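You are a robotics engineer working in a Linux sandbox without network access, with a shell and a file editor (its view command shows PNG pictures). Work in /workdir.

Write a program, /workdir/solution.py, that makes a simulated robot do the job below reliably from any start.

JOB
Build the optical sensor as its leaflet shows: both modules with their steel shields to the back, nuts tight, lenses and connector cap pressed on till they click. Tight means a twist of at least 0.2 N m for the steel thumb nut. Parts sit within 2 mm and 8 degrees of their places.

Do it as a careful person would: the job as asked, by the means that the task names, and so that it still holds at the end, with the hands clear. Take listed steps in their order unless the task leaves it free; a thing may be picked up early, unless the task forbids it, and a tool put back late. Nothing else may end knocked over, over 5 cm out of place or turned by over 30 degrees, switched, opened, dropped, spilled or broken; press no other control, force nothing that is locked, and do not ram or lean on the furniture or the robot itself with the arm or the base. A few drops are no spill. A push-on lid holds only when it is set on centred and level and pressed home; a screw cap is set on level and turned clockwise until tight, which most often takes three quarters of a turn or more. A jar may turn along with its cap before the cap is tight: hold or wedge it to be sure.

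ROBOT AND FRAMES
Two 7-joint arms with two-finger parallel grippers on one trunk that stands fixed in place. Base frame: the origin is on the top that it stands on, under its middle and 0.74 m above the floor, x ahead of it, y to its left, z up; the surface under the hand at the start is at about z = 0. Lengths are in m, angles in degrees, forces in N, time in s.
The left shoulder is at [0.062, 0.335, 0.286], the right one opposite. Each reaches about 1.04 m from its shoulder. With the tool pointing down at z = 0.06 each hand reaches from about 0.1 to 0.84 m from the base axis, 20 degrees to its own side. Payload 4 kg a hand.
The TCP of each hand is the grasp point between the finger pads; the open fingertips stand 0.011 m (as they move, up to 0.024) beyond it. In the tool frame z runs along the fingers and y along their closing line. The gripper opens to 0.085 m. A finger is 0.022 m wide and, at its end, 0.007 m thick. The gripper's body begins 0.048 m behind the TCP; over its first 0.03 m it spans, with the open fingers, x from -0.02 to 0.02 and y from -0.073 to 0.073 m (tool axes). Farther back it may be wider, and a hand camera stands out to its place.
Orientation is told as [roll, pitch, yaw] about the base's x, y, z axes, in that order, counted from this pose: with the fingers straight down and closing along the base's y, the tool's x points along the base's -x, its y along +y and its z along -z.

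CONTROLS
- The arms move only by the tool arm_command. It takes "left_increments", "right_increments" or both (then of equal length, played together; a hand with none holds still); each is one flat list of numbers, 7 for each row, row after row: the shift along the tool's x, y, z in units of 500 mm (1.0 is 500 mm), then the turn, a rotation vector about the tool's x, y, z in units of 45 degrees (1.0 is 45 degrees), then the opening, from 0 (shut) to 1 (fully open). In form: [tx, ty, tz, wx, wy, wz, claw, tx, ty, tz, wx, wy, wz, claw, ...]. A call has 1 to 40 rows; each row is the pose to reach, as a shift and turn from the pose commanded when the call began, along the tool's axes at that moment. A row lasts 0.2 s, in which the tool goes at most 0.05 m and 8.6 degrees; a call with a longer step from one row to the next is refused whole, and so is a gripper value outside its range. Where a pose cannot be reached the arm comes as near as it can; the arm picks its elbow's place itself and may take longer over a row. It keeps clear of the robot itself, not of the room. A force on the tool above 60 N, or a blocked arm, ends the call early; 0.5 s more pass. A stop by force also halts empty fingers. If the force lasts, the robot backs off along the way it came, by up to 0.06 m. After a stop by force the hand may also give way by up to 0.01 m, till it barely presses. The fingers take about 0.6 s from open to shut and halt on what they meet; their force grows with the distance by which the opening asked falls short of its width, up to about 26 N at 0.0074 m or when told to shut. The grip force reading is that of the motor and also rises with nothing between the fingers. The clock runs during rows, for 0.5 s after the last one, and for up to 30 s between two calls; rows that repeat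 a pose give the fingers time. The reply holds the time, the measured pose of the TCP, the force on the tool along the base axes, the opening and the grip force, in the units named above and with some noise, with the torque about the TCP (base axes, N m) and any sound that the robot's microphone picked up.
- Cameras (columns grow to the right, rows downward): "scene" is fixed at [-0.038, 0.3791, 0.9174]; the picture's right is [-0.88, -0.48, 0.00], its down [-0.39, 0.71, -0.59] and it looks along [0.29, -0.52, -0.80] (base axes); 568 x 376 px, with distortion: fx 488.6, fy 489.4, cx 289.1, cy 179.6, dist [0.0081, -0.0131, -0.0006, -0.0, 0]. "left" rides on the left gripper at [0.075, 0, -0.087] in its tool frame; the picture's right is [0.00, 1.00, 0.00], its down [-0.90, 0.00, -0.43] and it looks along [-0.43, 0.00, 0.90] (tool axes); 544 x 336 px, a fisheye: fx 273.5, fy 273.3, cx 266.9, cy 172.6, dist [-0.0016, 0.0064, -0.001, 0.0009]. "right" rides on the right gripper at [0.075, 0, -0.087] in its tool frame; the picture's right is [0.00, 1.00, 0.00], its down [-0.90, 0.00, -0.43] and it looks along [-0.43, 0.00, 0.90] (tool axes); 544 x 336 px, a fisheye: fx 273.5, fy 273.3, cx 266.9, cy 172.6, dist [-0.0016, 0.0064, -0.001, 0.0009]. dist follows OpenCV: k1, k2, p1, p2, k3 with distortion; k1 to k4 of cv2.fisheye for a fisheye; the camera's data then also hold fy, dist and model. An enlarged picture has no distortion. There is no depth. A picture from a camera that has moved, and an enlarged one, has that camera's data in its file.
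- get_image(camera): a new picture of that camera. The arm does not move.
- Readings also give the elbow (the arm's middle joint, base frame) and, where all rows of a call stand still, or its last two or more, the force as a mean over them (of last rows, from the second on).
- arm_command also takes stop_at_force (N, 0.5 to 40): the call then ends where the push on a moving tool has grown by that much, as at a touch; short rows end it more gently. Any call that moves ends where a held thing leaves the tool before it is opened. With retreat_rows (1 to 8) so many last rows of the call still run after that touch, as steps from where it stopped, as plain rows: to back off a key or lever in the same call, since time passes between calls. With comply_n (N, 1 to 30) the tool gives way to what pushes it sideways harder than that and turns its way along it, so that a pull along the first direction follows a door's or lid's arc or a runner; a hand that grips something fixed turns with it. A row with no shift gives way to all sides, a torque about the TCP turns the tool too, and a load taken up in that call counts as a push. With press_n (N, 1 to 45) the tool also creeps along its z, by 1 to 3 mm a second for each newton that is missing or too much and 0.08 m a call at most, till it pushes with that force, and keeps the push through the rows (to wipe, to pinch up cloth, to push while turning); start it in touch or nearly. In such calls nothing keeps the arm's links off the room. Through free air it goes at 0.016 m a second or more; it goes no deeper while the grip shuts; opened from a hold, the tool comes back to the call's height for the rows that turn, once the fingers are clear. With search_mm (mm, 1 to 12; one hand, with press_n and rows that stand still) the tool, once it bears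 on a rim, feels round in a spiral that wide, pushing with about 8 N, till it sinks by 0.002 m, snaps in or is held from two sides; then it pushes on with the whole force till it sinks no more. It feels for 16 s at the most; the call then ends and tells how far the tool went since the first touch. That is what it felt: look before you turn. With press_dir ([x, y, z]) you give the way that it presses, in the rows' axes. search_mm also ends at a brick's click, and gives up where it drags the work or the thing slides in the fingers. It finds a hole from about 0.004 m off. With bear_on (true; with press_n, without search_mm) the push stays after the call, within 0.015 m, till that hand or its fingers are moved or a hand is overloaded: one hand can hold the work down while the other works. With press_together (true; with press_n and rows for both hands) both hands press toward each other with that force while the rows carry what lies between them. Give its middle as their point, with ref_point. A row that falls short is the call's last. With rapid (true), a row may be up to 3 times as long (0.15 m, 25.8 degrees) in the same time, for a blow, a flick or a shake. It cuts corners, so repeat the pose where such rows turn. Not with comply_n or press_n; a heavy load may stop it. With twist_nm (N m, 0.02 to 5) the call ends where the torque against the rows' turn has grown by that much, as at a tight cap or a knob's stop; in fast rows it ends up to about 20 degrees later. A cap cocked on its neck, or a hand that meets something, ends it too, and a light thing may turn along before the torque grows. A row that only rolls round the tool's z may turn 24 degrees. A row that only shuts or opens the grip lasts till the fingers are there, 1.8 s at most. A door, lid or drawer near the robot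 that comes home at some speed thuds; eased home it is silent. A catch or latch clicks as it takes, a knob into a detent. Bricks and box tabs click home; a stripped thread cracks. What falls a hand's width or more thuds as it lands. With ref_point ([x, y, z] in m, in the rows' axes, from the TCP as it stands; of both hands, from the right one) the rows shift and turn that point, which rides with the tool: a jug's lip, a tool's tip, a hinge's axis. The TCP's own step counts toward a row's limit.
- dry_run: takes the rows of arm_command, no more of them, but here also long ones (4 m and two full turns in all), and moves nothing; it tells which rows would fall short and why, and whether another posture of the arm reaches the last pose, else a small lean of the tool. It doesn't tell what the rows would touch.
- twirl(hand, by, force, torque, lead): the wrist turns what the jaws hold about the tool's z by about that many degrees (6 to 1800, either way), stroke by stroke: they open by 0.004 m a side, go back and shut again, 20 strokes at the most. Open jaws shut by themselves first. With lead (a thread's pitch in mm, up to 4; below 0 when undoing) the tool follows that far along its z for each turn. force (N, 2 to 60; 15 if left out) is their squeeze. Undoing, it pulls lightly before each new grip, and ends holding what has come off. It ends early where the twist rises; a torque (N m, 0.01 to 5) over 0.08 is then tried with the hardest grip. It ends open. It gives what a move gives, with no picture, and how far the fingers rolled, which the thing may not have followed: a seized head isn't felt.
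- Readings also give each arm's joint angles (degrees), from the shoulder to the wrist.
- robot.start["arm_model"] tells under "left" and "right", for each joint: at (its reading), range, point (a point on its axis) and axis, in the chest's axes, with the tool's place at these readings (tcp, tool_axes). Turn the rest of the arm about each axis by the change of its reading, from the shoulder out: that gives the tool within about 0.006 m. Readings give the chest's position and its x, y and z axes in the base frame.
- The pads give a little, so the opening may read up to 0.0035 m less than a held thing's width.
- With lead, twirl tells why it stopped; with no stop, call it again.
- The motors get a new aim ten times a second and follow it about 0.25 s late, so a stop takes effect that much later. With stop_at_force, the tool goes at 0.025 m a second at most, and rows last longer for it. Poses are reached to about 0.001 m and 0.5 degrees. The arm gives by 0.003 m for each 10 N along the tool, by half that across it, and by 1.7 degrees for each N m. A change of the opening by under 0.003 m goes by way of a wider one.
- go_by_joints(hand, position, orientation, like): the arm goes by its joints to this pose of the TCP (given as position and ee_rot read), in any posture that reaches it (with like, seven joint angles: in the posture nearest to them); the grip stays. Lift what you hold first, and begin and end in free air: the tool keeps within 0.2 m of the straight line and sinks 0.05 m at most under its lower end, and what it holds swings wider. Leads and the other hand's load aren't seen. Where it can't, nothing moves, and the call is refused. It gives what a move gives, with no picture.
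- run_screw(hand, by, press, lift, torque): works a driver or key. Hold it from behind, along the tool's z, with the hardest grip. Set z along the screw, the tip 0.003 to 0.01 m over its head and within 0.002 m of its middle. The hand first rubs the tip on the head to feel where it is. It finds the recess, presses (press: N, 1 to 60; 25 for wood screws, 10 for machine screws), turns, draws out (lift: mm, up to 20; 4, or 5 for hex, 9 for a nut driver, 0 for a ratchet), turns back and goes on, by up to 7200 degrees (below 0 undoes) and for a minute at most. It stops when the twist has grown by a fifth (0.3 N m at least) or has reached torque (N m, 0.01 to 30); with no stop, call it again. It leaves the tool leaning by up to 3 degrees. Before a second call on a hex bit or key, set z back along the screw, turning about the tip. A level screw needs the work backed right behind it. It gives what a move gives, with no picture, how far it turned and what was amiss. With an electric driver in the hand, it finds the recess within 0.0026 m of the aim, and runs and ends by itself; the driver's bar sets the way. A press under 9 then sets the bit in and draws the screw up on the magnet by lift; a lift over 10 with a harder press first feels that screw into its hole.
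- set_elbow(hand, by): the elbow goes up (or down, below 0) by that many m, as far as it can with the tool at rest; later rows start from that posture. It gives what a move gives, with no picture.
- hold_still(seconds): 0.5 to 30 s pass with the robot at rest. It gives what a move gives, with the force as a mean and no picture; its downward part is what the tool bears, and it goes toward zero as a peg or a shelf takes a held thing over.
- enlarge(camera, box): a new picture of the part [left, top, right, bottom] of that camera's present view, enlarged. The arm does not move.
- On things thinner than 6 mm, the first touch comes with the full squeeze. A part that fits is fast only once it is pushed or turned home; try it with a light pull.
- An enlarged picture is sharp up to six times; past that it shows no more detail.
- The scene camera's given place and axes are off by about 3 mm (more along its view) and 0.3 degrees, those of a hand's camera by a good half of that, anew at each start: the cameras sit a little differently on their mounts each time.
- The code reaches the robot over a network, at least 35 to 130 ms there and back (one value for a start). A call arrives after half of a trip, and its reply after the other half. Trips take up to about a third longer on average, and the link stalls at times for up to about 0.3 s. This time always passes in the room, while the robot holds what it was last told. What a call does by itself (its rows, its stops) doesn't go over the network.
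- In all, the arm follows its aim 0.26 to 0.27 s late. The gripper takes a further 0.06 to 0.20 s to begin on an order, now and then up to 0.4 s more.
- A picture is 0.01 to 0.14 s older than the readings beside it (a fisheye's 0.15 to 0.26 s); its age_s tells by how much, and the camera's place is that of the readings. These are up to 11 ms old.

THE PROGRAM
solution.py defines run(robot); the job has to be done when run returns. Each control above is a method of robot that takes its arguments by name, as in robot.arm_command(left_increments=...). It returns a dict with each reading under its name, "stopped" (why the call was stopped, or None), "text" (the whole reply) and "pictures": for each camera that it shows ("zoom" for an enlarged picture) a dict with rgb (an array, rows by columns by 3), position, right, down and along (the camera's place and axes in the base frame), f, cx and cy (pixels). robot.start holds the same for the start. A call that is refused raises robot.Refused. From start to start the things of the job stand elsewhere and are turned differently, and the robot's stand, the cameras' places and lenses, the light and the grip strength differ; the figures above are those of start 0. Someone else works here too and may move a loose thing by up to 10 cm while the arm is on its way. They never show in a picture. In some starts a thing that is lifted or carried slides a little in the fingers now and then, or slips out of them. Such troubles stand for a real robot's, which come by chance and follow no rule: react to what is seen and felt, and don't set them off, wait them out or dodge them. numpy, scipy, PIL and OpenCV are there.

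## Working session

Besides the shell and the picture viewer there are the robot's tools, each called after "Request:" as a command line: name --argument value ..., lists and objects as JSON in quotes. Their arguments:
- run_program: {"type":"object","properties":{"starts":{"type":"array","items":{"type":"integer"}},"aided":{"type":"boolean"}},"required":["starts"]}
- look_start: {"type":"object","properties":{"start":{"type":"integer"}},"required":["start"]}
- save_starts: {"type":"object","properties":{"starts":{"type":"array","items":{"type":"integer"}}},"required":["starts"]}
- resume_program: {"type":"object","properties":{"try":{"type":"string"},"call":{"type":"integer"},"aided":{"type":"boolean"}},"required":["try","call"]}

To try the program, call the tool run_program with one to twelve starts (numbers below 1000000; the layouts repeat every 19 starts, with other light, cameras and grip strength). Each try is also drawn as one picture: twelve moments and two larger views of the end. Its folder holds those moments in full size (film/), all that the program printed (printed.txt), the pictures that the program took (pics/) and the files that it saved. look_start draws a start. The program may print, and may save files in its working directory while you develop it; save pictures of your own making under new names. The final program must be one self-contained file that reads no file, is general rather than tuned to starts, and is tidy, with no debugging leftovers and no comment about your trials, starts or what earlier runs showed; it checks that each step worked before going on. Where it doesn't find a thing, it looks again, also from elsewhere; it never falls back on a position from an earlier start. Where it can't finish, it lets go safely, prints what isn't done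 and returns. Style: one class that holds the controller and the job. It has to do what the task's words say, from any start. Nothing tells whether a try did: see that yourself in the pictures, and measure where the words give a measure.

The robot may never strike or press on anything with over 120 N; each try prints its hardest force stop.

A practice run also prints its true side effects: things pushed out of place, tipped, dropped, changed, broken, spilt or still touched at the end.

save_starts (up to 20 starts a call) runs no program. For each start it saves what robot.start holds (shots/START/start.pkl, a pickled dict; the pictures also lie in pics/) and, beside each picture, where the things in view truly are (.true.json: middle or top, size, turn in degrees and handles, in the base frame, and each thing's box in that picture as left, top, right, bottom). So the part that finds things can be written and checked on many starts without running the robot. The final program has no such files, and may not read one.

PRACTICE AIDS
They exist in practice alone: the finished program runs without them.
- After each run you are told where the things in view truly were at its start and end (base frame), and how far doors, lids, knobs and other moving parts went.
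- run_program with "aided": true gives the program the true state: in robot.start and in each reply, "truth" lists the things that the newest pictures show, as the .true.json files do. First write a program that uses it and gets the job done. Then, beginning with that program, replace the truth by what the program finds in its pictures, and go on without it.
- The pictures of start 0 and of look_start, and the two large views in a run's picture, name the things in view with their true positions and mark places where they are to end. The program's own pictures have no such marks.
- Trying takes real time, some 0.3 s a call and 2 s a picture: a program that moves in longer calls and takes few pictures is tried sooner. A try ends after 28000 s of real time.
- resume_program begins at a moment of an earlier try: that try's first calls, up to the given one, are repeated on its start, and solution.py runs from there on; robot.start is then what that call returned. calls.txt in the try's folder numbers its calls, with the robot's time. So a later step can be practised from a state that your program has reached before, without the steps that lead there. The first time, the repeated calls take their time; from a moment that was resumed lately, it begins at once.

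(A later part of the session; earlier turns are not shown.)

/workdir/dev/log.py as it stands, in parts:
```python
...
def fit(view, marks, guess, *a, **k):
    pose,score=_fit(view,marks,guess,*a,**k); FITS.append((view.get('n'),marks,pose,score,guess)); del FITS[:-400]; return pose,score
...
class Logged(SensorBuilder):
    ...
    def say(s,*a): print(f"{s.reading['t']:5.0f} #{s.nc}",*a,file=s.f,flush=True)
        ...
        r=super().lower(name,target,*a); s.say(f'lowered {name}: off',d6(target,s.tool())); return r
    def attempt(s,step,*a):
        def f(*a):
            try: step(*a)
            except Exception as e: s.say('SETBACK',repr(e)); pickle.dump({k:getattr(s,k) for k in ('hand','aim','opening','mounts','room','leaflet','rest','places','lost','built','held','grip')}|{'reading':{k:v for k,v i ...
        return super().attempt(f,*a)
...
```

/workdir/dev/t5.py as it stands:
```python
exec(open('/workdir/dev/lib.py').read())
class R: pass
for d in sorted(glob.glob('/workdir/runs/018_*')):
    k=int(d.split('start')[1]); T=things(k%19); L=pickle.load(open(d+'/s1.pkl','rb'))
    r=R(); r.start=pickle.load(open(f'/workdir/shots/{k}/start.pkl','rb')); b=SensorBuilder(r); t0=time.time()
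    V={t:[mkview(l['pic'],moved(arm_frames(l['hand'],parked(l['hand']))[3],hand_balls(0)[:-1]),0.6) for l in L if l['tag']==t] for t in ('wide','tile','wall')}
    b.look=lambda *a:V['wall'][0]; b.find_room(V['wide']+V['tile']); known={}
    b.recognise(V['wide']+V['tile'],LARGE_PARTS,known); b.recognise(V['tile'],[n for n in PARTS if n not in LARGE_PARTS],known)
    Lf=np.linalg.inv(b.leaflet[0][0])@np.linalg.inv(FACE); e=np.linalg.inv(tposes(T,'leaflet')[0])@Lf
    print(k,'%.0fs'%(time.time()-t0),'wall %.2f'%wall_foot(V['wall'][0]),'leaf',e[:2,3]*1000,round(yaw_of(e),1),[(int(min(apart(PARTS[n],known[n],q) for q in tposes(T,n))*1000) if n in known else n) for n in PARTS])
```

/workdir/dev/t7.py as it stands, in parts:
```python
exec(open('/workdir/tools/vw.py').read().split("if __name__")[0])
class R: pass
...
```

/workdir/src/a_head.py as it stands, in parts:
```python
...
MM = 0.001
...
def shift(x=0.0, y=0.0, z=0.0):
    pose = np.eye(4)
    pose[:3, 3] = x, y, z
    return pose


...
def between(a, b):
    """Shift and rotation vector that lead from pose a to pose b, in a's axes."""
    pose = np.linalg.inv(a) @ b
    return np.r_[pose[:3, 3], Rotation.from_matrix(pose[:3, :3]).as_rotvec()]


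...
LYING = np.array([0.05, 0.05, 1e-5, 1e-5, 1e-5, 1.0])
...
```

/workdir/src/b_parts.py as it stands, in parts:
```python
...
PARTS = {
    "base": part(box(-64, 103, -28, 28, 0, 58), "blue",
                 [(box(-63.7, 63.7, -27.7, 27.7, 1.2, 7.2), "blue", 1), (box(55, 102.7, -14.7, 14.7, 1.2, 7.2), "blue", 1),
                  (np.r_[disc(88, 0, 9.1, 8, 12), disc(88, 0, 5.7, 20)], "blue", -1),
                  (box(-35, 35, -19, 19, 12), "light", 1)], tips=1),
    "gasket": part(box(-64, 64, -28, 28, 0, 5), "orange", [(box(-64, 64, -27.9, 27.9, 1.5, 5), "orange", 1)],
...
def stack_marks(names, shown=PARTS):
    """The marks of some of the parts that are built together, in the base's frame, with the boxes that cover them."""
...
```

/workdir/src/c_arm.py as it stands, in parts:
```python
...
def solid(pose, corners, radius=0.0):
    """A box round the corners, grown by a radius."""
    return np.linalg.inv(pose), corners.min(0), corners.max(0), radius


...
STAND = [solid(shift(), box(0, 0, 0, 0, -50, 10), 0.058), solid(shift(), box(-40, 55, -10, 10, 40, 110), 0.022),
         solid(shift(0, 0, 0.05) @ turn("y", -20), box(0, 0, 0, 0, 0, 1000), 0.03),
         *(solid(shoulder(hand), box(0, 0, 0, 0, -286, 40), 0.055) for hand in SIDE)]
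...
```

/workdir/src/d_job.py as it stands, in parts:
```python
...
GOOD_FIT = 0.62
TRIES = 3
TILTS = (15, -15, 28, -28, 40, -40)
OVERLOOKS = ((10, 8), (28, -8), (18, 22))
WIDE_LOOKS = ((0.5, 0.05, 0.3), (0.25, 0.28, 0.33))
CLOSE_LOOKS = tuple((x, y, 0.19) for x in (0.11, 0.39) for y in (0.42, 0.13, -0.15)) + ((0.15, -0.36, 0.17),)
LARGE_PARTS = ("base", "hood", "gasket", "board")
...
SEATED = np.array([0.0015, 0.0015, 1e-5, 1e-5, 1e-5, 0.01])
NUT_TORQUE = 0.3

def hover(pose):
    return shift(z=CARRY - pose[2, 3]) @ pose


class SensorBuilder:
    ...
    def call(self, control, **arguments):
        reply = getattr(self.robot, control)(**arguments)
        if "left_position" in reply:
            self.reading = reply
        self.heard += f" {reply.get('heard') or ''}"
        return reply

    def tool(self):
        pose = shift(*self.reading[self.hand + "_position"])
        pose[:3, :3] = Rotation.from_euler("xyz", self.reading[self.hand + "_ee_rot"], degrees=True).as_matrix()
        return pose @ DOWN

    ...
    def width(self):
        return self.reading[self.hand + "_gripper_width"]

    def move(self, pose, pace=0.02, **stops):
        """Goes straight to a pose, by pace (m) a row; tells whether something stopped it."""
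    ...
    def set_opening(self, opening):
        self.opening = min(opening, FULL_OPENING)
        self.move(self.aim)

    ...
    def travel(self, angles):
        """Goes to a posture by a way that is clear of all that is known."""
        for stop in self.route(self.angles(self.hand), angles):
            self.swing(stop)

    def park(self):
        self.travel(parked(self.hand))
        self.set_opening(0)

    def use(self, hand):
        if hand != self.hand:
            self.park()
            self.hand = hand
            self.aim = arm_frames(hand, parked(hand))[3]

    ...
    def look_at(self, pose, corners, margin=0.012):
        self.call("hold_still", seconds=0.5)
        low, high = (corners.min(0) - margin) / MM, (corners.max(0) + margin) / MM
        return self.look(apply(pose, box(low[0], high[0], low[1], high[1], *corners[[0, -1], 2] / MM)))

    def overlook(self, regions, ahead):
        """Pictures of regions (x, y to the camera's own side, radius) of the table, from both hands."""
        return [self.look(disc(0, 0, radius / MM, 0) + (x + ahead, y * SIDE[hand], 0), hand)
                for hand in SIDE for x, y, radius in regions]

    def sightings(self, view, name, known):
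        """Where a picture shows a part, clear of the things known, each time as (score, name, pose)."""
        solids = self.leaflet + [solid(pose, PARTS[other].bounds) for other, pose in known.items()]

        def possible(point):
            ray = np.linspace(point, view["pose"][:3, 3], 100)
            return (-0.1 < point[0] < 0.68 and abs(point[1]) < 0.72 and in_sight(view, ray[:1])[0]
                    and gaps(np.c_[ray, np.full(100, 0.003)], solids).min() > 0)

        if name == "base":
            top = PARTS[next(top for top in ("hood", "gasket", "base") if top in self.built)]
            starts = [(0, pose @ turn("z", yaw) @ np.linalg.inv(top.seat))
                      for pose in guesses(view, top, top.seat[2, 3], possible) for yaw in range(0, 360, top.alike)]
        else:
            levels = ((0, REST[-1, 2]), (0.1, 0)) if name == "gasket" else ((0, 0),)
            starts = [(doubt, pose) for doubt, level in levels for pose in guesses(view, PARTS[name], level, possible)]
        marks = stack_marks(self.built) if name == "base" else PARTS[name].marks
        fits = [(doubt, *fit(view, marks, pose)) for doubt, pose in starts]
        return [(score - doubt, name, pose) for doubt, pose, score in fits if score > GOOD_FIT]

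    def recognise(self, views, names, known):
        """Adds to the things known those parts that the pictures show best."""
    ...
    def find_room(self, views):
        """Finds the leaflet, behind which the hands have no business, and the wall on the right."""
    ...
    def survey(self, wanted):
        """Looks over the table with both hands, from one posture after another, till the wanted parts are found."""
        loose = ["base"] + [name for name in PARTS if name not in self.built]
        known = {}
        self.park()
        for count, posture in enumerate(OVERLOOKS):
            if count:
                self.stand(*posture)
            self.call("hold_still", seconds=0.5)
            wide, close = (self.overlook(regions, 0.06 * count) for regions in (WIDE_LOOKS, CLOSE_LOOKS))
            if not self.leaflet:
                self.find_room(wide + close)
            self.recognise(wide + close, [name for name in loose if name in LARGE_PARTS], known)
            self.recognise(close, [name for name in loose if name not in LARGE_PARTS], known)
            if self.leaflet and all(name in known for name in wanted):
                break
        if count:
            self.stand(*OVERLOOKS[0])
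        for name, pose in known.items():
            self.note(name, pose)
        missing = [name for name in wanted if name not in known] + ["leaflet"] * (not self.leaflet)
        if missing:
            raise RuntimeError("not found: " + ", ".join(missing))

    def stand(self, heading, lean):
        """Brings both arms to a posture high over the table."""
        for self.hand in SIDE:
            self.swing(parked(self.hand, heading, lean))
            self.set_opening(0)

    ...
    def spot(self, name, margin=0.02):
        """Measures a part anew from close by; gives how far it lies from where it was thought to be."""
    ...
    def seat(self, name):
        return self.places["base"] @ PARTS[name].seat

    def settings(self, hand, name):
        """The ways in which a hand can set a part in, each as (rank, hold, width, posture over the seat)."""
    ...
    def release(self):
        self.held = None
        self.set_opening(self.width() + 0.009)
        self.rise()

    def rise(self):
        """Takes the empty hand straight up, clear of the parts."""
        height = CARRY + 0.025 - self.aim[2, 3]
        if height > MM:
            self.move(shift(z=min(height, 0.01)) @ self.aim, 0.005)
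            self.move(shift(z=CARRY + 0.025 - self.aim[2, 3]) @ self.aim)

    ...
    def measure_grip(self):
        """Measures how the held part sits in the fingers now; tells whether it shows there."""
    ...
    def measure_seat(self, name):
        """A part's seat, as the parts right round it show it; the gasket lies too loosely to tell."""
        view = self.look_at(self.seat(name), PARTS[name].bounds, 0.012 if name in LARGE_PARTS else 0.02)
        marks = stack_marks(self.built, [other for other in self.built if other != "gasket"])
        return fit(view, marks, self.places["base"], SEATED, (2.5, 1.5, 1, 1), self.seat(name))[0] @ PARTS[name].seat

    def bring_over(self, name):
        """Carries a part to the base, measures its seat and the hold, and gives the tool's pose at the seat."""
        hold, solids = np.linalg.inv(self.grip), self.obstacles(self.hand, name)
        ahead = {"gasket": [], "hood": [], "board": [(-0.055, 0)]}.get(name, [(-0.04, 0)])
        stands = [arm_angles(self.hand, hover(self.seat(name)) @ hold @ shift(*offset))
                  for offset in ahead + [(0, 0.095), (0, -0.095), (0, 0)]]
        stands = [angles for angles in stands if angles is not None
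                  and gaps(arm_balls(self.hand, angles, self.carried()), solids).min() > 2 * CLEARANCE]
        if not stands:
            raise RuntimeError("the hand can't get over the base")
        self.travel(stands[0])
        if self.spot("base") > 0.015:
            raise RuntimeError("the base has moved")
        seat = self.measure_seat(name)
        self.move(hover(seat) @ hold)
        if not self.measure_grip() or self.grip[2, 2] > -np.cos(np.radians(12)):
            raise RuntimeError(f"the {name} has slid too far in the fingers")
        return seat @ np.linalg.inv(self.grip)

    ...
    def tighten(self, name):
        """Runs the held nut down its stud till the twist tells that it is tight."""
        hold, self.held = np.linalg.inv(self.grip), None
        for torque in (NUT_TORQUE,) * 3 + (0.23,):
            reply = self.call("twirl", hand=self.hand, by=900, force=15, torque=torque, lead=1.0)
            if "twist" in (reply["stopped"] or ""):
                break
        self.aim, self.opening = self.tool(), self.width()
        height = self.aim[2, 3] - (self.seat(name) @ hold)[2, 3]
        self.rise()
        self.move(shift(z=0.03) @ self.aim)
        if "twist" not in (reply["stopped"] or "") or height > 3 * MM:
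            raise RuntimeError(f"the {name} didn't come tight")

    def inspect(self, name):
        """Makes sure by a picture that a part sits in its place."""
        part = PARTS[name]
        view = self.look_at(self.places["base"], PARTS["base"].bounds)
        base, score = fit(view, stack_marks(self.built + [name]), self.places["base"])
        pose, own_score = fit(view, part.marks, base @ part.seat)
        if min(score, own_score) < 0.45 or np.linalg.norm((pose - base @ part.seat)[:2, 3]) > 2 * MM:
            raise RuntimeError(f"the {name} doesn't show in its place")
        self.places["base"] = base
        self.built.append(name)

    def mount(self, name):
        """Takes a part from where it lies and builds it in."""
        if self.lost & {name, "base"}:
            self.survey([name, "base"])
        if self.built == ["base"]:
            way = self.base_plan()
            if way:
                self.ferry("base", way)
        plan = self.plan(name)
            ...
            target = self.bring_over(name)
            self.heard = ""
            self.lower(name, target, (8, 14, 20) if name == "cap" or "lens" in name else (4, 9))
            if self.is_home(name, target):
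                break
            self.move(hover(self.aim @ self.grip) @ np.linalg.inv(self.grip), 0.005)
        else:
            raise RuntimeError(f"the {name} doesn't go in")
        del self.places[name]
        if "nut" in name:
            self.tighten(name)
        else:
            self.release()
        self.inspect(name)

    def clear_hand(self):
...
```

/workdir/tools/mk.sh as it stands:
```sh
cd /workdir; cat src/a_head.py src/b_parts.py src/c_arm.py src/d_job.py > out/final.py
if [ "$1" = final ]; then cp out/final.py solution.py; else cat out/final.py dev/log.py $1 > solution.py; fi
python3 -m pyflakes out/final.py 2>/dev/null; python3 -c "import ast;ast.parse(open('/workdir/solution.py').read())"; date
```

```bash
cd /workdir && cat > /tmp/e.py <<'E'
import sys; sys.path.insert(0,'/workdir/tools'); from ed import *
p='src/d_job.py'
sub(p,'TRIES = 3','TRIES = 6')
sub(p,'NUT_TORQUE = 0.3','NUT_TORQUES = (0.3, 0.3, 0.3, 0.3, 0.25, 0.22)')
sub(p,'for torque in (NUT_TORQUE,) * 3 + (0.23,):','for torque in NUT_TORQUES:')
sub(p,'''        """Goes to a posture by a way that is clear of all that is known."""
''','''        """Goes to a posture by a way that is clear of all that is known."""
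        if angles is None:
            raise RuntimeError("the place is out of reach")
''')
sub(p,'solids = self.leaflet + [solid(pose, PARTS[other].bounds) for other, pose in known.items()]',
      'solids = STAND + self.leaflet + [solid(pose, PARTS[other].bounds) for other, pose in known.items()]')
sub(p,'''        fits = [(doubt, *fit(view, marks, pose)) for doubt, pose in starts]
''','''        reaches = (12, 8, 5, 3, 1.5, 1) if name in LARGE_PARTS else (5, 4, 2.5, 1.5, 1)
        fits = [(doubt, *fit(view, marks, pose, LYING, reaches)) for doubt, pose in starts]
''')
between(p,'''        known = {}
        self.park()''','''        if count:
            self.stand(*OVERLOOKS[0])''','''        wide, close = [], []
        self.park()
        for count, posture in enumerate(OVERLOOKS):
            if count:
                self.stand(*posture)
            self.call("hold_still", seconds=0.5)
            wide += self.overlook(WIDE_LOOKS, 0.06 * count)
            close += self.overlook(CLOSE_LOOKS, 0.06 * count)
            if not self.leaflet:
                self.find_room(wide + close)
            known = {}
            self.recognise(wide + close, [name for name in loose if name in LARGE_PARTS], known)
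            if "base" in known:
                self.recognise(close, [name for name in loose if name not in LARGE_PARTS], known)
            if self.leaflet and all(name in known for name in wanted):
                break
''')
sub(p,'''        if not self.measure_grip() or self.grip[2, 2] > -np.cos(np.radians(12)):''',
'''        if not self.measure_grip() or self.grip[2, 2] > -np.cos(np.radians(4 if "nut" in name else 12)):''')
between(p,'''    def inspect(self, name):''','''    def mount(self''','''    def inspect(self, name):
        """Tells whether a picture shows a part in its place."""
        part = PARTS[name]
        view = dict(self.look_at(self.places["base"], PARTS["base"].bounds), least=0.3, slack=1.5 * MM)
        base, score = fit(view, stack_marks(self.built + [name]), self.places["base"])
        pose, own_score = fit(view, part.marks, base @ part.seat, LYING, (2.5, 1.5, 1))
        return min(score, own_score) > 0.5 and np.linalg.norm((pose - base @ part.seat)[:2, 3]) < 2 * MM

''')
sub(p,'''        del self.places[name]
        if "nut" in name:
            self.tighten(name)
        else:
            self.release()
        self.inspect(name)
''','''        self.places[name] = self.seat(name)
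        self.lost.add(name)
        if "nut" in name:
            self.tighten(name)
        else:
            self.release()
        if not self.inspect(name):
            self.move(shift(z=0.05) @ self.aim)
            if not self.inspect(name):
                raise RuntimeError(f"the {name} doesn't show in its place")
        del self.places[name]
        self.built.append(name)
''')
sub('dev/log.py','''    def attempt(s,step,*a):''','''    def mount(s,name):
        super().mount(name)
        if name=='second nut' and RECHECK:
            for hand in (s.hand,'left' if s.hand=='right' else 'right'):
                W=s.settings(hand,'first nut')
                if W and hand in s.mounts:
                    s.use(hand); _,hold,w,end=W[0]; s.set_opening(0.037); s.travel(end); s.spot('base'); t=s.measure_seat('first nut')@hold
                    s.move(hover(t@np.linalg.inv(hold))@hold); s.move(shift(z=0.001)@t,0.004,stop_at_force=4)
                    r=s.call('twirl',hand=hand,by=200,force=15,torque=0.23,lead=1.0); s.say('NOTE recheck',r.get('fingers rolled'),r['stopped']); s.aim,s.opening=s.tool(),s.width(); s.rise(); s.move(shift(z=0.03)@s.aim); break
    def attempt(s,step,*a):''')
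sub('dev/log.py','FITS=[]\n','FITS=[]; RECHECK=True\n')
E
python3 /tmp/e.py && sh tools/mk.sh && python3 dev/t5.py
```

```text
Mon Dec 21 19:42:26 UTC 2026
0 18s wall -0.75 leaf [4.36 0.11] 0.0 [3, 1, 5, 2, 2, 1, 4, 2, 3, 3, 3, 4]
1 18s wall -0.70 leaf [2.85 0.78] -0.5 [1, 0, 1, 1, 1, 0, 1, 2, 1, 2, 2, 4]
10 21s wall -0.60 leaf [3.39 3.  ] 0.2 [1, 1, 0, 1, 1, 1, 2, 2, 1, 1, 3, 1]
14 20s wall -0.60 leaf [3.12 8.06] 0.2 [2, 3, 3, 1, 9, 2, 7, 1, 2, 6, 1, 1]
15 15s wall -0.45 leaf [1.23 2.75] 0.6 [1, 2, 1, 0, 3, 3, 4, 2, 2, 2, 2, 2]
17 21s wall -0.65 leaf [1.57 3.74] -0.3 [4, 4, 2, 4, 4, 4, 4, 1, 1, 4, 4, 5]
2 13s wall -0.74 leaf [-0.71  1.19] -0.7 [3, 5, 2, 1, 2, 5, 1, 2, 4, 5, 5, 4]
5 14s wall -0.75 leaf [-0.81  3.4 ] -0.4 [1, 5, 5, 4, 4, 5, 'hood', 1, 2, 6, 6, 6]
6 18s wall -0.45 leaf [-3.54 -2.39] 0.3 [5, 4, 4, 4, 5, 3, 3, 2, 3, 1, 5, 4]
9 20s wall -0.55 leaf [ 1.43 -1.9 ] -0.1 [4, 2, 1, 4, 5, 1, 1, 1, 2, 2, 4, 1]
```

Request:
run_program --starts '[19,20,21,22,25,26,28,31,32,34,35,37]' --aided true

```text
start 19: the program ran to its end; ended at 1124 s after 531 calls; force stops 0; side effects: none; picture: runs/021_start19/film.png
truly, at the start (base frame, m): sensor base middle [0.372, -0.174, 0.028], turned -137.0 degrees; orange gasket middle [0.307, 0.025, 0.013], turned -100.0 degrees; circuit board middle [0.334, 0.237, 0.006], turned -51.0 degrees; light baffle middle [0.377, 0.128, 0.009], turned 164.0 degrees; sensor hood middle [0.459, -0.464, 0.015], turned -134.0 degrees; red emitter module middle [0.216, -0.102, 0.005], turned 159.0 degrees; yellow receiver module middle [0.103, 0.059, 0.005], turned 103.0 degrees; red lens barrel middle [0.232, -0.299, 0.009], turned -30.0 degrees; steel thumb nut middle [0.299, -0.425, 0.008], turned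 6.0 degrees; yellow lens barrel middle [0.446, -0.294, 0.009], turned 39.0 degrees; steel thumb nut middle [0.153, -0.138, 0.008], turned 122.0 degrees; connector cap middle [0.18, -0.255, 0.009], turned 157.0 degrees; sensor leaflet middle [0.633, -0.108, 0.133], turned -90.0 degrees; gasket rest middle [0.307, 0.025, 0.005], turned -100.0 degrees
truly, at the end (base frame, m): sensor base middle [0.372, -0.174, 0.028], turned -137.0 degrees; orange gasket middle [0.385, -0.16, 0.01], turned -137.0 degrees; circuit board middle [0.386, -0.16, 0.018], turned -137.0 degrees; light baffle middle [0.385, -0.16, 0.029], turned -137.0 degrees; sensor hood middle [0.386, -0.16, 0.028], turned -138.0 degrees; red emitter module middle [0.4, -0.147, 0.025], turned -137.0 degrees; red lens barrel middle [0.4, -0.147, 0.048], turned 1.0 degrees; steel thumb nut middle [0.348, -0.196, 0.05], turned -27.0 degrees; yellow lens barrel middle [0.372, -0.173, 0.048], turned 63.0 degrees; steel thumb nut middle [0.424, -0.125, 0.05], turned 113.0 degrees; connector cap middle [0.321, -0.22, 0.021], turned -166.0 degrees
Setback: the second nut has left the fingers
Setback: the cap has left the fingers
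The sensor is built.

start 20: the program ran to its end; ended at 1059 s after 468 calls; force stops 0; side effects: none; picture: runs/021_start20/film.png
truly, at the start (base frame, m): sensor base middle [0.163, -0.03, 0.028], turned 156.0 degrees; orange gasket middle [0.278, 0.145, 0.013], turned -80.0 degrees; circuit board middle [0.102, 0.163, 0.006], turned -133.0 degrees; light baffle middle [0.39, 0.026, 0.009], turned 67.0 degrees; sensor hood middle [0.325, -0.204, 0.015], turned 157.0 degrees; yellow receiver module middle [0.151, 0.09, 0.005], turned -82.0 degrees; red lens barrel middle [0.123, -0.138, 0.009], turned -87.0 degrees; steel thumb nut middle [0.317, -0.076, 0.008], turned 72.0 degrees; yellow lens barrel middle [0.204, -0.287, 0.009], turned -99.0 degrees; steel thumb nut middle [0.203, -0.227, 0.008], turned -48.0 degrees; connector cap middle [0.248, -0.435, 0.009], turned 122.0 degrees; sensor leaflet middle [0.533, -0.083, 0.133], turned -90.0 degrees; gasket rest middle [0.278, 0.145, 0.005], turned -80.0 degrees
truly, at the end (base frame, m): sensor base middle [0.223, -0.03, 0.028], turned -151.0 degrees; orange gasket middle [0.239, -0.02, 0.01], turned -151.0 degrees; light baffle middle [0.24, -0.02, 0.029], turned 29.0 degrees; sensor hood middle [0.24, -0.02, 0.028], turned -151.0 degrees; yellow receiver module middle [0.223, -0.029, 0.025], turned -151.0 degrees; red lens barrel middle [0.257, -0.011, 0.048], turned -48.0 degrees; steel thumb nut middle [0.285, 0.005, 0.05], turned 42.0 degrees; yellow lens barrel middle [0.224, -0.03, 0.048], turned -37.0 degrees; steel thumb nut middle [0.194, -0.046, 0.05], turned -41.0 degrees; connector cap middle [0.163, -0.064, 0.021], turned -149.0 degrees
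Setback: the fingers met something on the way to the hood
Setback: the hood lies elsewhere
The sensor is built.

start 21: the program ran to its end; ended at 1099 s after 478 calls; force stops 0; side effects: none; picture: runs/021_start21/film.png
truly, at the start (base frame, m): sensor base middle [0.378, -0.415, 0.028], turned -45.0 degrees; orange gasket middle [0.46, 0.095, 0.013], turned -117.0 degrees; circuit board middle [0.169, 0.014, 0.006], turned 93.0 degrees; light baffle middle [0.379, -0.064, 0.009], turned 54.0 degrees; sensor hood middle [0.456, -0.2, 0.015], turned 111.0 degrees; red emitter module middle [0.353, -0.147, 0.005], turned -162.0 degrees; yellow receiver module middle [0.115, 0.233, 0.005], turned 162.0 degrees; red lens barrel middle [0.164, -0.283, 0.009], turned 69.0 degrees; steel thumb nut middle [0.242, -0.544, 0.008], turned -68.0 degrees; yellow lens barrel middle [0.184, -0.234, 0.009], turned 145.0 degrees; steel thumb nut middle [0.309, -0.218, 0.008], turned 15.0 degrees; connector cap middle [0.459, -0.07, 0.009], turned 149.0 degrees; sensor leaflet middle [0.635, -0.104, 0.133], turned -90.0 degrees; gasket rest middle [0.46, 0.095, 0.005], turned -117.0 degrees
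truly, at the end (base frame, m): sensor base middle [0.375, -0.417, 0.028], turned -51.0 degrees; orange gasket middle [0.363, -0.402, 0.01], turned 129.0 degrees; circuit board middle [0.363, -0.402, 0.018], turned -51.0 degrees; light baffle middle [0.363, -0.401, 0.029], turned -51.0 degrees; sensor hood middle [0.363, -0.401, 0.028], turned -51.0 degrees; red emitter module middle [0.351, -0.387, 0.025], turned -51.0 degrees; red lens barrel middle [0.351, -0.386, 0.048], turned 96.0 degrees; steel thumb nut middle [0.396, -0.442, 0.05], turned -59.0 degrees; yellow lens barrel middle [0.375, -0.416, 0.048], turned 161.0 degrees; steel thumb nut middle [0.33, -0.362, 0.05], turned -80.0 degrees; connector cap middle [0.419, -0.47, 0.021], turned 139.0 degrees
Setback: the yellow module has left the fingers
The sensor is built.

start 22: the program ran to its end; ended at 694 s after 451 calls; force stops 0; side effects: none; picture: runs/021_start22/film.png
truly, at the start (base frame, m): sensor base middle [0.41, -0.082, 0.028], turned -79.0 degrees; orange gasket middle [0.307, 0.185, 0.013], turned -75.0 degrees; circuit board middle [0.171, 0.236, 0.006], turned -83.0 degrees; light baffle middle [0.306, 0.088, 0.009], turned 120.0 degrees; sensor hood middle [0.265, -0.274, 0.015], turned 31.0 degrees; red emitter module middle [0.315, 0.351, 0.005], turned 51.0 degrees; yellow receiver module middle [0.116, 0.08, 0.005], turned -179.0 degrees; red lens barrel middle [0.3, 0.015, 0.009], turned 169.0 degrees; steel thumb nut middle [0.354, -0.479, 0.008], turned 10.0 degrees; yellow lens barrel middle [0.296, -0.402, 0.009], turned -82.0 degrees; steel thumb nut middle [0.252, -0.375, 0.008], turned -4.0 degrees; connector cap middle [0.245, -0.027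, 0.009], turned 63.0 degrees; sensor leaflet middle [0.587, 0.027, 0.133], turned -90.0 degrees; gasket rest middle [0.307, 0.185, 0.005], turned -75.0 degrees
truly, at the end (base frame, m): sensor base middle [0.41, -0.082, 0.028], turned -79.0 degrees; orange gasket middle [0.386, -0.065, 0.025], turned -79.0 degrees; circuit board middle [0.171, 0.236, 0.006], turned -83.0 degrees; light baffle middle [0.306, 0.088, 0.009], turned 120.0 degrees; sensor hood middle [0.265, -0.274, 0.015], turned 31.0 degrees; red emitter module middle [0.315, 0.351, 0.005], turned 51.0 degrees; yellow receiver module middle [0.116, 0.08, 0.005], turned -179.0 degrees; red lens barrel middle [0.3, 0.015, 0.009], turned 169.0 degrees; steel thumb nut middle [0.354, -0.479, 0.008], turned 10.0 degrees; yellow lens barrel middle [0.296, -0.402, 0.009], turned -82.0 degrees; steel thumb nut middle [0.252, -0.375, 0.008], turned -4.0 degrees; connector cap middle [0.245, -0.027, 0.009], turned 63.0 degrees
Setback: the gasket has left the fingers
Setback: not found: gasket
Setback: not found: gasket
Setback: not found: gasket
Setback: not found: gasket
Setback: not found: gasket
Not built in: gasket, board, red module, yellow module, baffle, hood, first nut, second nut, red lens, yellow lens, cap

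start 25: the program ran to its end; ended at 198 s after 146 calls; force stops 0; side effects: none; picture: runs/021_start25/film.png
truly, at the start (base frame, m): sensor base middle [0.311, 0.166, 0.028], turned -77.0 degrees; orange gasket middle [0.465, 0.37, 0.013], turned -80.0 degrees; circuit board middle [0.367, 0.421, 0.006], turned 108.0 degrees; light baffle middle [0.121, 0.243, 0.009], turned 178.0 degrees; sensor hood middle [0.442, 0.024, 0.015], turned 121.0 degrees; red emitter module middle [0.334, 0.289, 0.005], turned 70.0 degrees; yellow receiver module middle [0.397, 0.121, 0.005], turned 115.0 degrees; red lens barrel middle [0.135, -0.115, 0.009], turned 128.0 degrees; steel thumb nut middle [0.299, -0.141, 0.008], turned -133.0 degrees; yellow lens barrel middle [0.227, -0.068, 0.009], turned 139.0 degrees; steel thumb nut middle [0.191, 0.223, 0.008], turned -59.0 degrees; connector cap middle [0.391, 0.223, 0.009], turned 83.0 degrees; sensor leaflet middle [0.632, 0.151, 0.133], turned -90.0 degrees; gasket rest middle [0.465, 0.37, 0.005], turned -80.0 degrees
truly, at the end (base frame, m): sensor base middle [0.311, 0.166, 0.028], turned -77.0 degrees; orange gasket middle [0.306, 0.185, 0.011], turned -77.0 degrees; circuit board middle [0.367, 0.421, 0.006], turned 108.0 degrees; light baffle middle [0.121, 0.243, 0.009], turned 178.0 degrees; sensor hood middle [0.442, 0.024, 0.015], turned 121.0 degrees; red emitter module middle [0.334, 0.289, 0.005], turned 70.0 degrees; yellow receiver module middle [0.397, 0.121, 0.005], turned 115.0 degrees; red lens barrel middle [0.135, -0.115, 0.009], turned 128.0 degrees; steel thumb nut middle [0.299, -0.141, 0.008], turned -133.0 degrees; yellow lens barrel middle [0.227, -0.068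, 0.009], turned 139.0 degrees; steel thumb nut middle [0.191, 0.223, 0.008], turned -59.0 degrees; connector cap middle [0.391, 0.223, 0.009], turned 83.0 degrees
Setback: the gasket has left the fingers
Setback: not found: base
Setback: no hand can get at the gasket
Setback: no hand can get at the gasket
Setback: no hand can get at the gasket
Setback: no hand can get at the gasket
Not built in: gasket, board, red module, yellow module, baffle, hood, first nut, second nut, red lens, yellow lens, cap

start 26: the program ran to its end; ended at 156 s after 90 calls; force stops 0; side effects: none; picture: runs/021_start26/film.png
truly, at the start (base frame, m): sensor base middle [0.234, 0.059, 0.028], turned -32.0 degrees; orange gasket middle [0.319, 0.214, 0.013], turned -88.0 degrees; circuit board middle [0.164, 0.309, 0.006], turned -154.0 degrees; light baffle middle [0.277, 0.345, 0.009], turned 112.0 degrees; sensor hood middle [0.295, -0.366, 0.015], turned 28.0 degrees; red emitter module middle [0.19, 0.183, 0.005], turned -168.0 degrees; yellow receiver module middle [0.427, 0.25, 0.005], turned 170.0 degrees; red lens barrel middle [0.278, -0.213, 0.009], turned 15.0 degrees; steel thumb nut middle [0.181, -0.323, 0.008], turned -173.0 degrees; yellow lens barrel middle [0.249, -0.105, 0.009], turned -9.0 degrees; steel thumb nut middle [0.205, -0.454, 0.008], turned 121.0 degrees; connector cap middle [0.386, -0.276, 0.009], turned 164.0 degrees; sensor leaflet middle [0.524, -0.002, 0.133], turned -91.0 degrees; gasket rest middle [0.319, 0.214, 0.005], turned -88.0 degrees
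truly, at the end (base frame, m): sensor base middle [0.234, 0.059, 0.028], turned -32.0 degrees; orange gasket middle [0.242, 0.099, 0.009], turned -33.0 degrees; circuit board middle [0.164, 0.309, 0.006], turned -154.0 degrees; light baffle middle [0.277, 0.345, 0.009], turned 112.0 degrees; sensor hood middle [0.295, -0.366, 0.015], turned 28.0 degrees; red emitter module middle [0.19, 0.183, 0.005], turned -168.0 degrees; yellow receiver module middle [0.427, 0.25, 0.005], turned 170.0 degrees; red lens barrel middle [0.278, -0.213, 0.009], turned 15.0 degrees; steel thumb nut middle [0.181, -0.323, 0.008], turned -173.0 degrees; yellow lens barrel middle [0.249, -0.105, 0.009], turned -9.0 degrees; steel thumb nut middle [0.205, -0.454, 0.008], turned 121.0 degrees; connector cap middle [0.386, -0.276, 0.009], turned 164.0 degrees
Setback: the gasket has left the fingers
Setback: no hand can get at the gasket
Setback: no hand can get at the gasket
Setback: no hand can get at the gasket
Setback: no hand can get at the gasket
Setback: no hand can get at the gasket
Not built in: gasket, board, red module, yellow module, baffle, hood, first nut, second nut, red lens, yellow lens, cap

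start 28: the program ran to its end; ended at 849 s after 344 calls; force stops 0; side effects: none; picture: runs/021_start28/film.png
truly, at the start (base frame, m): sensor base middle [0.251, -0.194, 0.028], turned -94.0 degrees; orange gasket middle [0.299, 0.202, 0.013], turned -82.0 degrees; circuit board middle [0.413, 0.175, 0.006], turned 70.0 degrees; light baffle middle [0.324, -0.155, 0.009], turned 133.0 degrees; sensor hood middle [0.468, -0.035, 0.015], turned -95.0 degrees; red emitter module middle [0.227, -0.043, 0.005], turned 120.0 degrees; yellow receiver module middle [0.193, 0.309, 0.005], turned 108.0 degrees; red lens barrel middle [0.354, -0.099, 0.009], turned 148.0 degrees; steel thumb nut middle [0.471, 0.077, 0.008], turned -160.0 degrees; yellow lens barrel middle [0.427, -0.272, 0.009], turned -149.0 degrees; steel thumb nut middle [0.358, 0.026, 0.008], turned 136.0 degrees; connector cap middle [0.391, -0.145, 0.009], turned -175.0 degrees; sensor leaflet middle [0.632, 0.051, 0.133], turned -90.0 degrees; gasket rest middle [0.299, 0.202, 0.005], turned -82.0 degrees
truly, at the end (base frame, m): sensor base middle [0.252, -0.194, 0.028], turned -95.0 degrees; orange gasket middle [0.254, -0.174, 0.01], turned -95.0 degrees; circuit board middle [0.254, -0.175, 0.018], turned -95.0 degrees; light baffle middle [0.254, -0.174, 0.029], turned 85.0 degrees; sensor hood middle [0.254, -0.175, 0.028], turned -95.0 degrees; red emitter module middle [0.256, -0.155, 0.025], turned -95.0 degrees; yellow receiver module middle [0.252, -0.194, 0.025], turned -95.0 degrees; red lens barrel middle [0.354, -0.099, 0.009], turned 148.0 degrees; steel thumb nut middle [0.249, -0.226, 0.05], turned 116.0 degrees; yellow lens barrel middle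 [0.427, -0.272, 0.009], turned -149.0 degrees; steel thumb nut middle [0.258, -0.123, 0.05], turned 87.0 degrees; connector cap middle [0.391, -0.145, 0.009], turned -175.0 degrees
Setback: the second nut didn't come tight
Setback: the second nut isn't where it was
Setback: no hand can get at the second nut
Setback: no hand can get at the second nut
Setback: no hand can get at the second nut
Setback: no hand can get at the second nut
Not built in: second nut, red lens, yellow lens, cap

start 31: the program ran to its end; ended at 990 s after 432 calls; force stops 0; side effects: none; picture: runs/021_start31/film.png
truly, at the start (base frame, m): sensor base middle [0.367, -0.169, 0.028], turned -148.0 degrees; orange gasket middle [0.368, 0.155, 0.013], turned -100.0 degrees; circuit board middle [0.199, -0.176, 0.006], turned 154.0 degrees; light baffle middle [0.18, 0.236, 0.009], turned -60.0 degrees; sensor hood middle [0.389, -0.474, 0.015], turned 116.0 degrees; red emitter module middle [0.319, -0.07, 0.005], turned -168.0 degrees; yellow receiver module middle [0.359, -0.021, 0.005], turned -139.0 degrees; red lens barrel middle [0.225, -0.272, 0.009], turned 152.0 degrees; steel thumb nut middle [0.421, -0.339, 0.008], turned 136.0 degrees; yellow lens barrel middle [0.502, -0.28, 0.009], turned -128.0 degrees; steel thumb nut middle [0.264, -0.328, 0.008], turned 177.0 degrees; connector cap middle [0.304, -0.272, 0.009], turned 92.0 degrees; sensor leaflet middle [0.579, 0.004, 0.133], turned -92.0 degrees; gasket rest middle [0.368, 0.155, 0.005], turned -100.0 degrees
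truly, at the end (base frame, m): sensor base middle [0.366, -0.168, 0.028], turned -148.0 degrees; orange gasket middle [0.383, -0.157, 0.01], turned -149.0 degrees; circuit board middle [0.383, -0.158, 0.018], turned -148.0 degrees; light baffle middle [0.383, -0.158, 0.029], turned -148.0 degrees; sensor hood middle [0.383, -0.157, 0.028], turned -148.0 degrees; red emitter module middle [0.399, -0.148, 0.025], turned -148.0 degrees; yellow receiver module middle [0.367, -0.168, 0.025], turned -148.0 degrees; red lens barrel middle [0.4, -0.147, 0.048], turned -173.0 degrees; steel thumb nut middle [0.338, -0.185, 0.05], turned 134.0 degrees; yellow lens barrel middle [0.367, -0.167, 0.048], turned -44.0 degrees; steel thumb nut middle [0.427, -0.13, 0.05], turned 141.0 degrees; connector cap middle [0.308, -0.204, 0.021], turned 70.0 degrees
Setback: the yellow module isn't where it was
The sensor is built.

start 32: the program ran to its end; ended at 1146 s after 656 calls; force stops 0; side effects: none; picture: runs/021_start32/film.png
truly, at the start (base frame, m): sensor base middle [0.315, -0.167, 0.028], turned -172.0 degrees; orange gasket middle [0.316, 0.022, 0.013], turned -101.0 degrees; circuit board middle [0.156, 0.064, 0.006], turned -166.0 degrees; light baffle middle [0.333, -0.373, 0.009], turned 70.0 degrees; sensor hood middle [0.198, -0.404, 0.015], turned 39.0 degrees; red emitter module middle [0.164, -0.208, 0.005], turned -115.0 degrees; yellow receiver module middle [0.315, 0.261, 0.005], turned -34.0 degrees; red lens barrel middle [0.448, -0.196, 0.009], turned 28.0 degrees; steel thumb nut middle [0.229, -0.075, 0.008], turned -73.0 degrees; yellow lens barrel middle [0.449, -0.434, 0.009], turned 172.0 degrees; steel thumb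 nut middle [0.206, -0.289, 0.008], turned 119.0 degrees; connector cap middle [0.398, -0.262, 0.009], turned 36.0 degrees; gasket rest middle [0.316, 0.022, 0.005], turned -101.0 degrees; sensor leaflet middle [0.604, -0.086, 0.133], turned -89.0 degrees
truly, at the end (base frame, m): sensor base middle [0.316, -0.169, 0.028], turned -172.0 degrees; orange gasket middle [0.336, -0.166, 0.01], turned -172.0 degrees; circuit board middle [0.335, -0.166, 0.018], turned -173.0 degrees; light baffle middle [0.335, -0.165, 0.029], turned -173.0 degrees; sensor hood middle [0.336, -0.167, 0.028], turned -172.0 degrees; red emitter module middle [0.354, -0.164, 0.025], turned -173.0 degrees; yellow receiver module middle [0.316, -0.169, 0.025], turned -172.0 degrees; red lens barrel middle [0.448, -0.196, 0.009], turned 28.0 degrees; steel thumb nut middle [0.387, -0.159, 0.05], turned -127.0 degrees; yellow lens barrel middle [0.449, -0.434, 0.009], turned 172.0 degrees; steel thumb nut middle [0.284, -0.173, 0.05], turned 89.0 degrees; connector cap middle [0.398, -0.262, 0.009], turned 36.0 degrees
Setback: the hood has left the fingers
Setback: the second nut didn't come tight
Setback: the second nut isn't where it was
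Setback: the second nut isn't where it was
Setback: not found: second nut
Setback: the second nut isn't where it was
Setback: no hand can get at the second nut
Not built in: second nut, red lens, yellow lens, cap

start 34: the program ran to its end; ended at 1080 s after 500 calls; force stops 0; side effects: none; picture: runs/021_start34/film.png
truly, at the start (base frame, m): sensor base middle [0.44, 0.08, 0.028], turned 70.0 degrees; orange gasket middle [0.449, 0.398, 0.013], turned -72.0 degrees; circuit board middle [0.24, 0.501, 0.006], turned -128.0 degrees; light baffle middle [0.317, -0.098, 0.009], turned 44.0 degrees; sensor hood middle [0.118, 0.005, 0.015], turned -123.0 degrees; red emitter module middle [0.455, 0.297, 0.005], turned 5.0 degrees; yellow receiver module middle [0.197, 0.286, 0.005], turned 48.0 degrees; red lens barrel middle [0.393, -0.153, 0.009], turned -46.0 degrees; steel thumb nut middle [0.473, -0.094, 0.008], turned 47.0 degrees; yellow lens barrel middle [0.453, -0.202, 0.009], turned 3.0 degrees; steel thumb nut middle [0.197, 0.108, 0.008], turned 0.0 degrees; connector cap middle [0.292, -0.052, 0.009], turned -99.0 degrees; sensor leaflet middle [0.63, 0.156, 0.133], turned -91.0 degrees; gasket rest middle [0.449, 0.398, 0.005], turned -72.0 degrees
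truly, at the end (base frame, m): sensor base middle [0.442, 0.08, 0.028], turned 70.0 degrees; orange gasket middle [0.436, 0.062, 0.01], turned -109.0 degrees; circuit board middle [0.436, 0.062, 0.018], turned 71.0 degrees; light baffle middle [0.436, 0.062, 0.029], turned 70.0 degrees; sensor hood middle [0.436, 0.062, 0.028], turned 70.0 degrees; red emitter module middle [0.43, 0.044, 0.025], turned 71.0 degrees; yellow receiver module middle [0.442, 0.079, 0.025], turned 71.0 degrees; red lens barrel middle [0.393, -0.153, 0.009], turned -46.0 degrees; steel thumb nut middle [0.453, 0.111, 0.05], turned 23.0 degrees; yellow lens barrel middle [0.453, -0.202, 0.009], turned 3.0 degrees; steel thumb nut middle [0.418, 0.013, 0.05], turned -13.0 degrees; connector cap middle [0.292, -0.052, 0.009], turned -99.0 degrees
Setback: the second nut didn't come tight
Setback: the second nut isn't where it was
Setback: the second nut isn't where it was
Setback: the second nut isn't where it was
Setback: the second nut isn't where it was
Setback: the second nut isn't where it was
Not built in: second nut, red lens, yellow lens, cap

start 35: the program ran to its end; ended at 928 s after 591 calls; force stops 0; side effects: none; picture: runs/021_start35/film.png
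truly, at the start (base frame, m): sensor base middle [0.366, 0.025, 0.028], turned 19.0 degrees; orange gasket middle [0.419, 0.345, 0.013], turned -86.0 degrees; circuit board middle [0.452, 0.513, 0.006], turned -139.0 degrees; light baffle middle [0.339, 0.356, 0.009], turned 146.0 degrees; sensor hood middle [0.149, -0.149, 0.015], turned -146.0 degrees; red emitter module middle [0.307, 0.144, 0.005], turned -4.0 degrees; yellow receiver module middle [0.295, 0.218, 0.005], turned 8.0 degrees; red lens barrel middle [0.12, 0.026, 0.009], turned -109.0 degrees; steel thumb nut middle [0.443, 0.131, 0.008], turned -70.0 degrees; yellow lens barrel middle [0.4, -0.086, 0.009], turned -173.0 degrees; steel thumb nut middle [0.24, -0.02, 0.008], turned 79.0 degrees; connector cap middle [0.285, -0.088, 0.009], turned 105.0 degrees; gasket rest middle [0.419, 0.345, 0.005], turned -86.0 degrees; sensor leaflet middle [0.594, 0.201, 0.133], turned -96.0 degrees
truly, at the end (base frame, m): sensor base middle [0.365, 0.024, 0.028], turned 18.0 degrees; orange gasket middle [0.347, 0.018, 0.01], turned -162.0 degrees; circuit board middle [0.347, 0.018, 0.018], turned 19.0 degrees; light baffle middle [0.347, 0.018, 0.029], turned -162.0 degrees; sensor hood middle [0.347, 0.018, 0.028], turned 19.0 degrees; red emitter module middle [0.328, 0.012, 0.025], turned 19.0 degrees; yellow receiver module middle [0.364, 0.024, 0.025], turned 19.0 degrees; red lens barrel middle [0.12, 0.026, 0.009], turned -109.0 degrees; steel thumb nut middle [0.298, 0.002, 0.05], turned -67.0 degrees; yellow lens barrel middle [0.4, -0.086, 0.009], turned -173.0 degrees; steel thumb nut middle [0.221, -0.001, 0.008], turned 60.0 degrees; connector cap middle [0.285, -0.088, 0.009], turned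 105.0 degrees
Setback: the board isn't where it was
Setback: the first nut didn't come tight
Setback: the first nut doesn't go in
Setback: the first nut doesn't go in
Setback: the first nut doesn't go in
Setback: the first nut doesn't go in
Setback: the first nut doesn't go in
Not built in: first nut, second nut, red lens, yellow lens, cap

start 37: the program ran to its end; ended at 1119 s after 482 calls; force stops 0; side effects: none; picture: runs/021_start37/film.png
truly, at the start (base frame, m): sensor base middle [0.259, -0.022, 0.028], turned 69.0 degrees; orange gasket middle [0.329, 0.155, 0.013], turned -109.0 degrees; circuit board middle [0.158, 0.252, 0.006], turned -86.0 degrees; light baffle middle [0.201, -0.245, 0.009], turned -104.0 degrees; sensor hood middle [0.396, -0.194, 0.015], turned 85.0 degrees; red emitter module middle [0.089, 0.182, 0.005], turned -45.0 degrees; yellow receiver module middle [0.113, 0.073, 0.005], turned 150.0 degrees; red lens barrel middle [0.242, -0.308, 0.009], turned -28.0 degrees; steel thumb nut middle [0.298, -0.413, 0.008], turned -174.0 degrees; yellow lens barrel middle [0.278, -0.472, 0.009], turned -128.0 degrees; steel thumb nut middle [0.313, -0.203, 0.008], turned -14.0 degrees; connector cap middle [0.232, -0.369, 0.009], turned -36.0 degrees; sensor leaflet middle [0.574, 0.068, 0.133], turned -91.0 degrees; gasket rest middle [0.329, 0.155, 0.005], turned -109.0 degrees
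truly, at the end (base frame, m): sensor base middle [0.258, -0.021, 0.028], turned 68.0 degrees; orange gasket middle [0.25, -0.04, 0.01], turned -112.0 degrees; light baffle middle [0.251, -0.04, 0.029], turned -112.0 degrees; sensor hood middle [0.251, -0.039, 0.028], turned 68.0 degrees; red lens barrel middle [0.244, -0.056, 0.048], turned -19.0 degrees; steel thumb nut middle [0.27, 0.009, 0.05], turned -175.0 degrees; yellow lens barrel middle [0.258, -0.021, 0.048], turned -106.0 degrees; steel thumb nut middle [0.232, -0.088, 0.05], turned -33.0 degrees; connector cap middle [0.283, 0.042, 0.021], turned -13.0 degrees
The sensor is built.
```

```bash
cd /workdir && python3 tools/an.py 021 | cut -c1-190 | grep -v "no hand can\|not found\|isn't where" | head -120
```

```text
== 021_start19
 197 #121 grip red module v42 s=0.98 [-1.5 1.1 -0. ] [ 0. -1.2 -0.2] T[ 1.5 1.2 -0.2 0.6] tilt 1
 229 #143 grip yellow module v46 s=0.79 [-2.5 0.2 -0.3] [ 0. -6.5 0. ] T[-0.2 2.8 0.2 -0. ] tilt 1Traceback (most recent call last):
  File "/workdir/tools/an.py", line 8, in <module>
    l=l.rstrip(); w=l.split(); k=w[2]; show=False
                                 ~^^^
IndexError: list index out of range
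```

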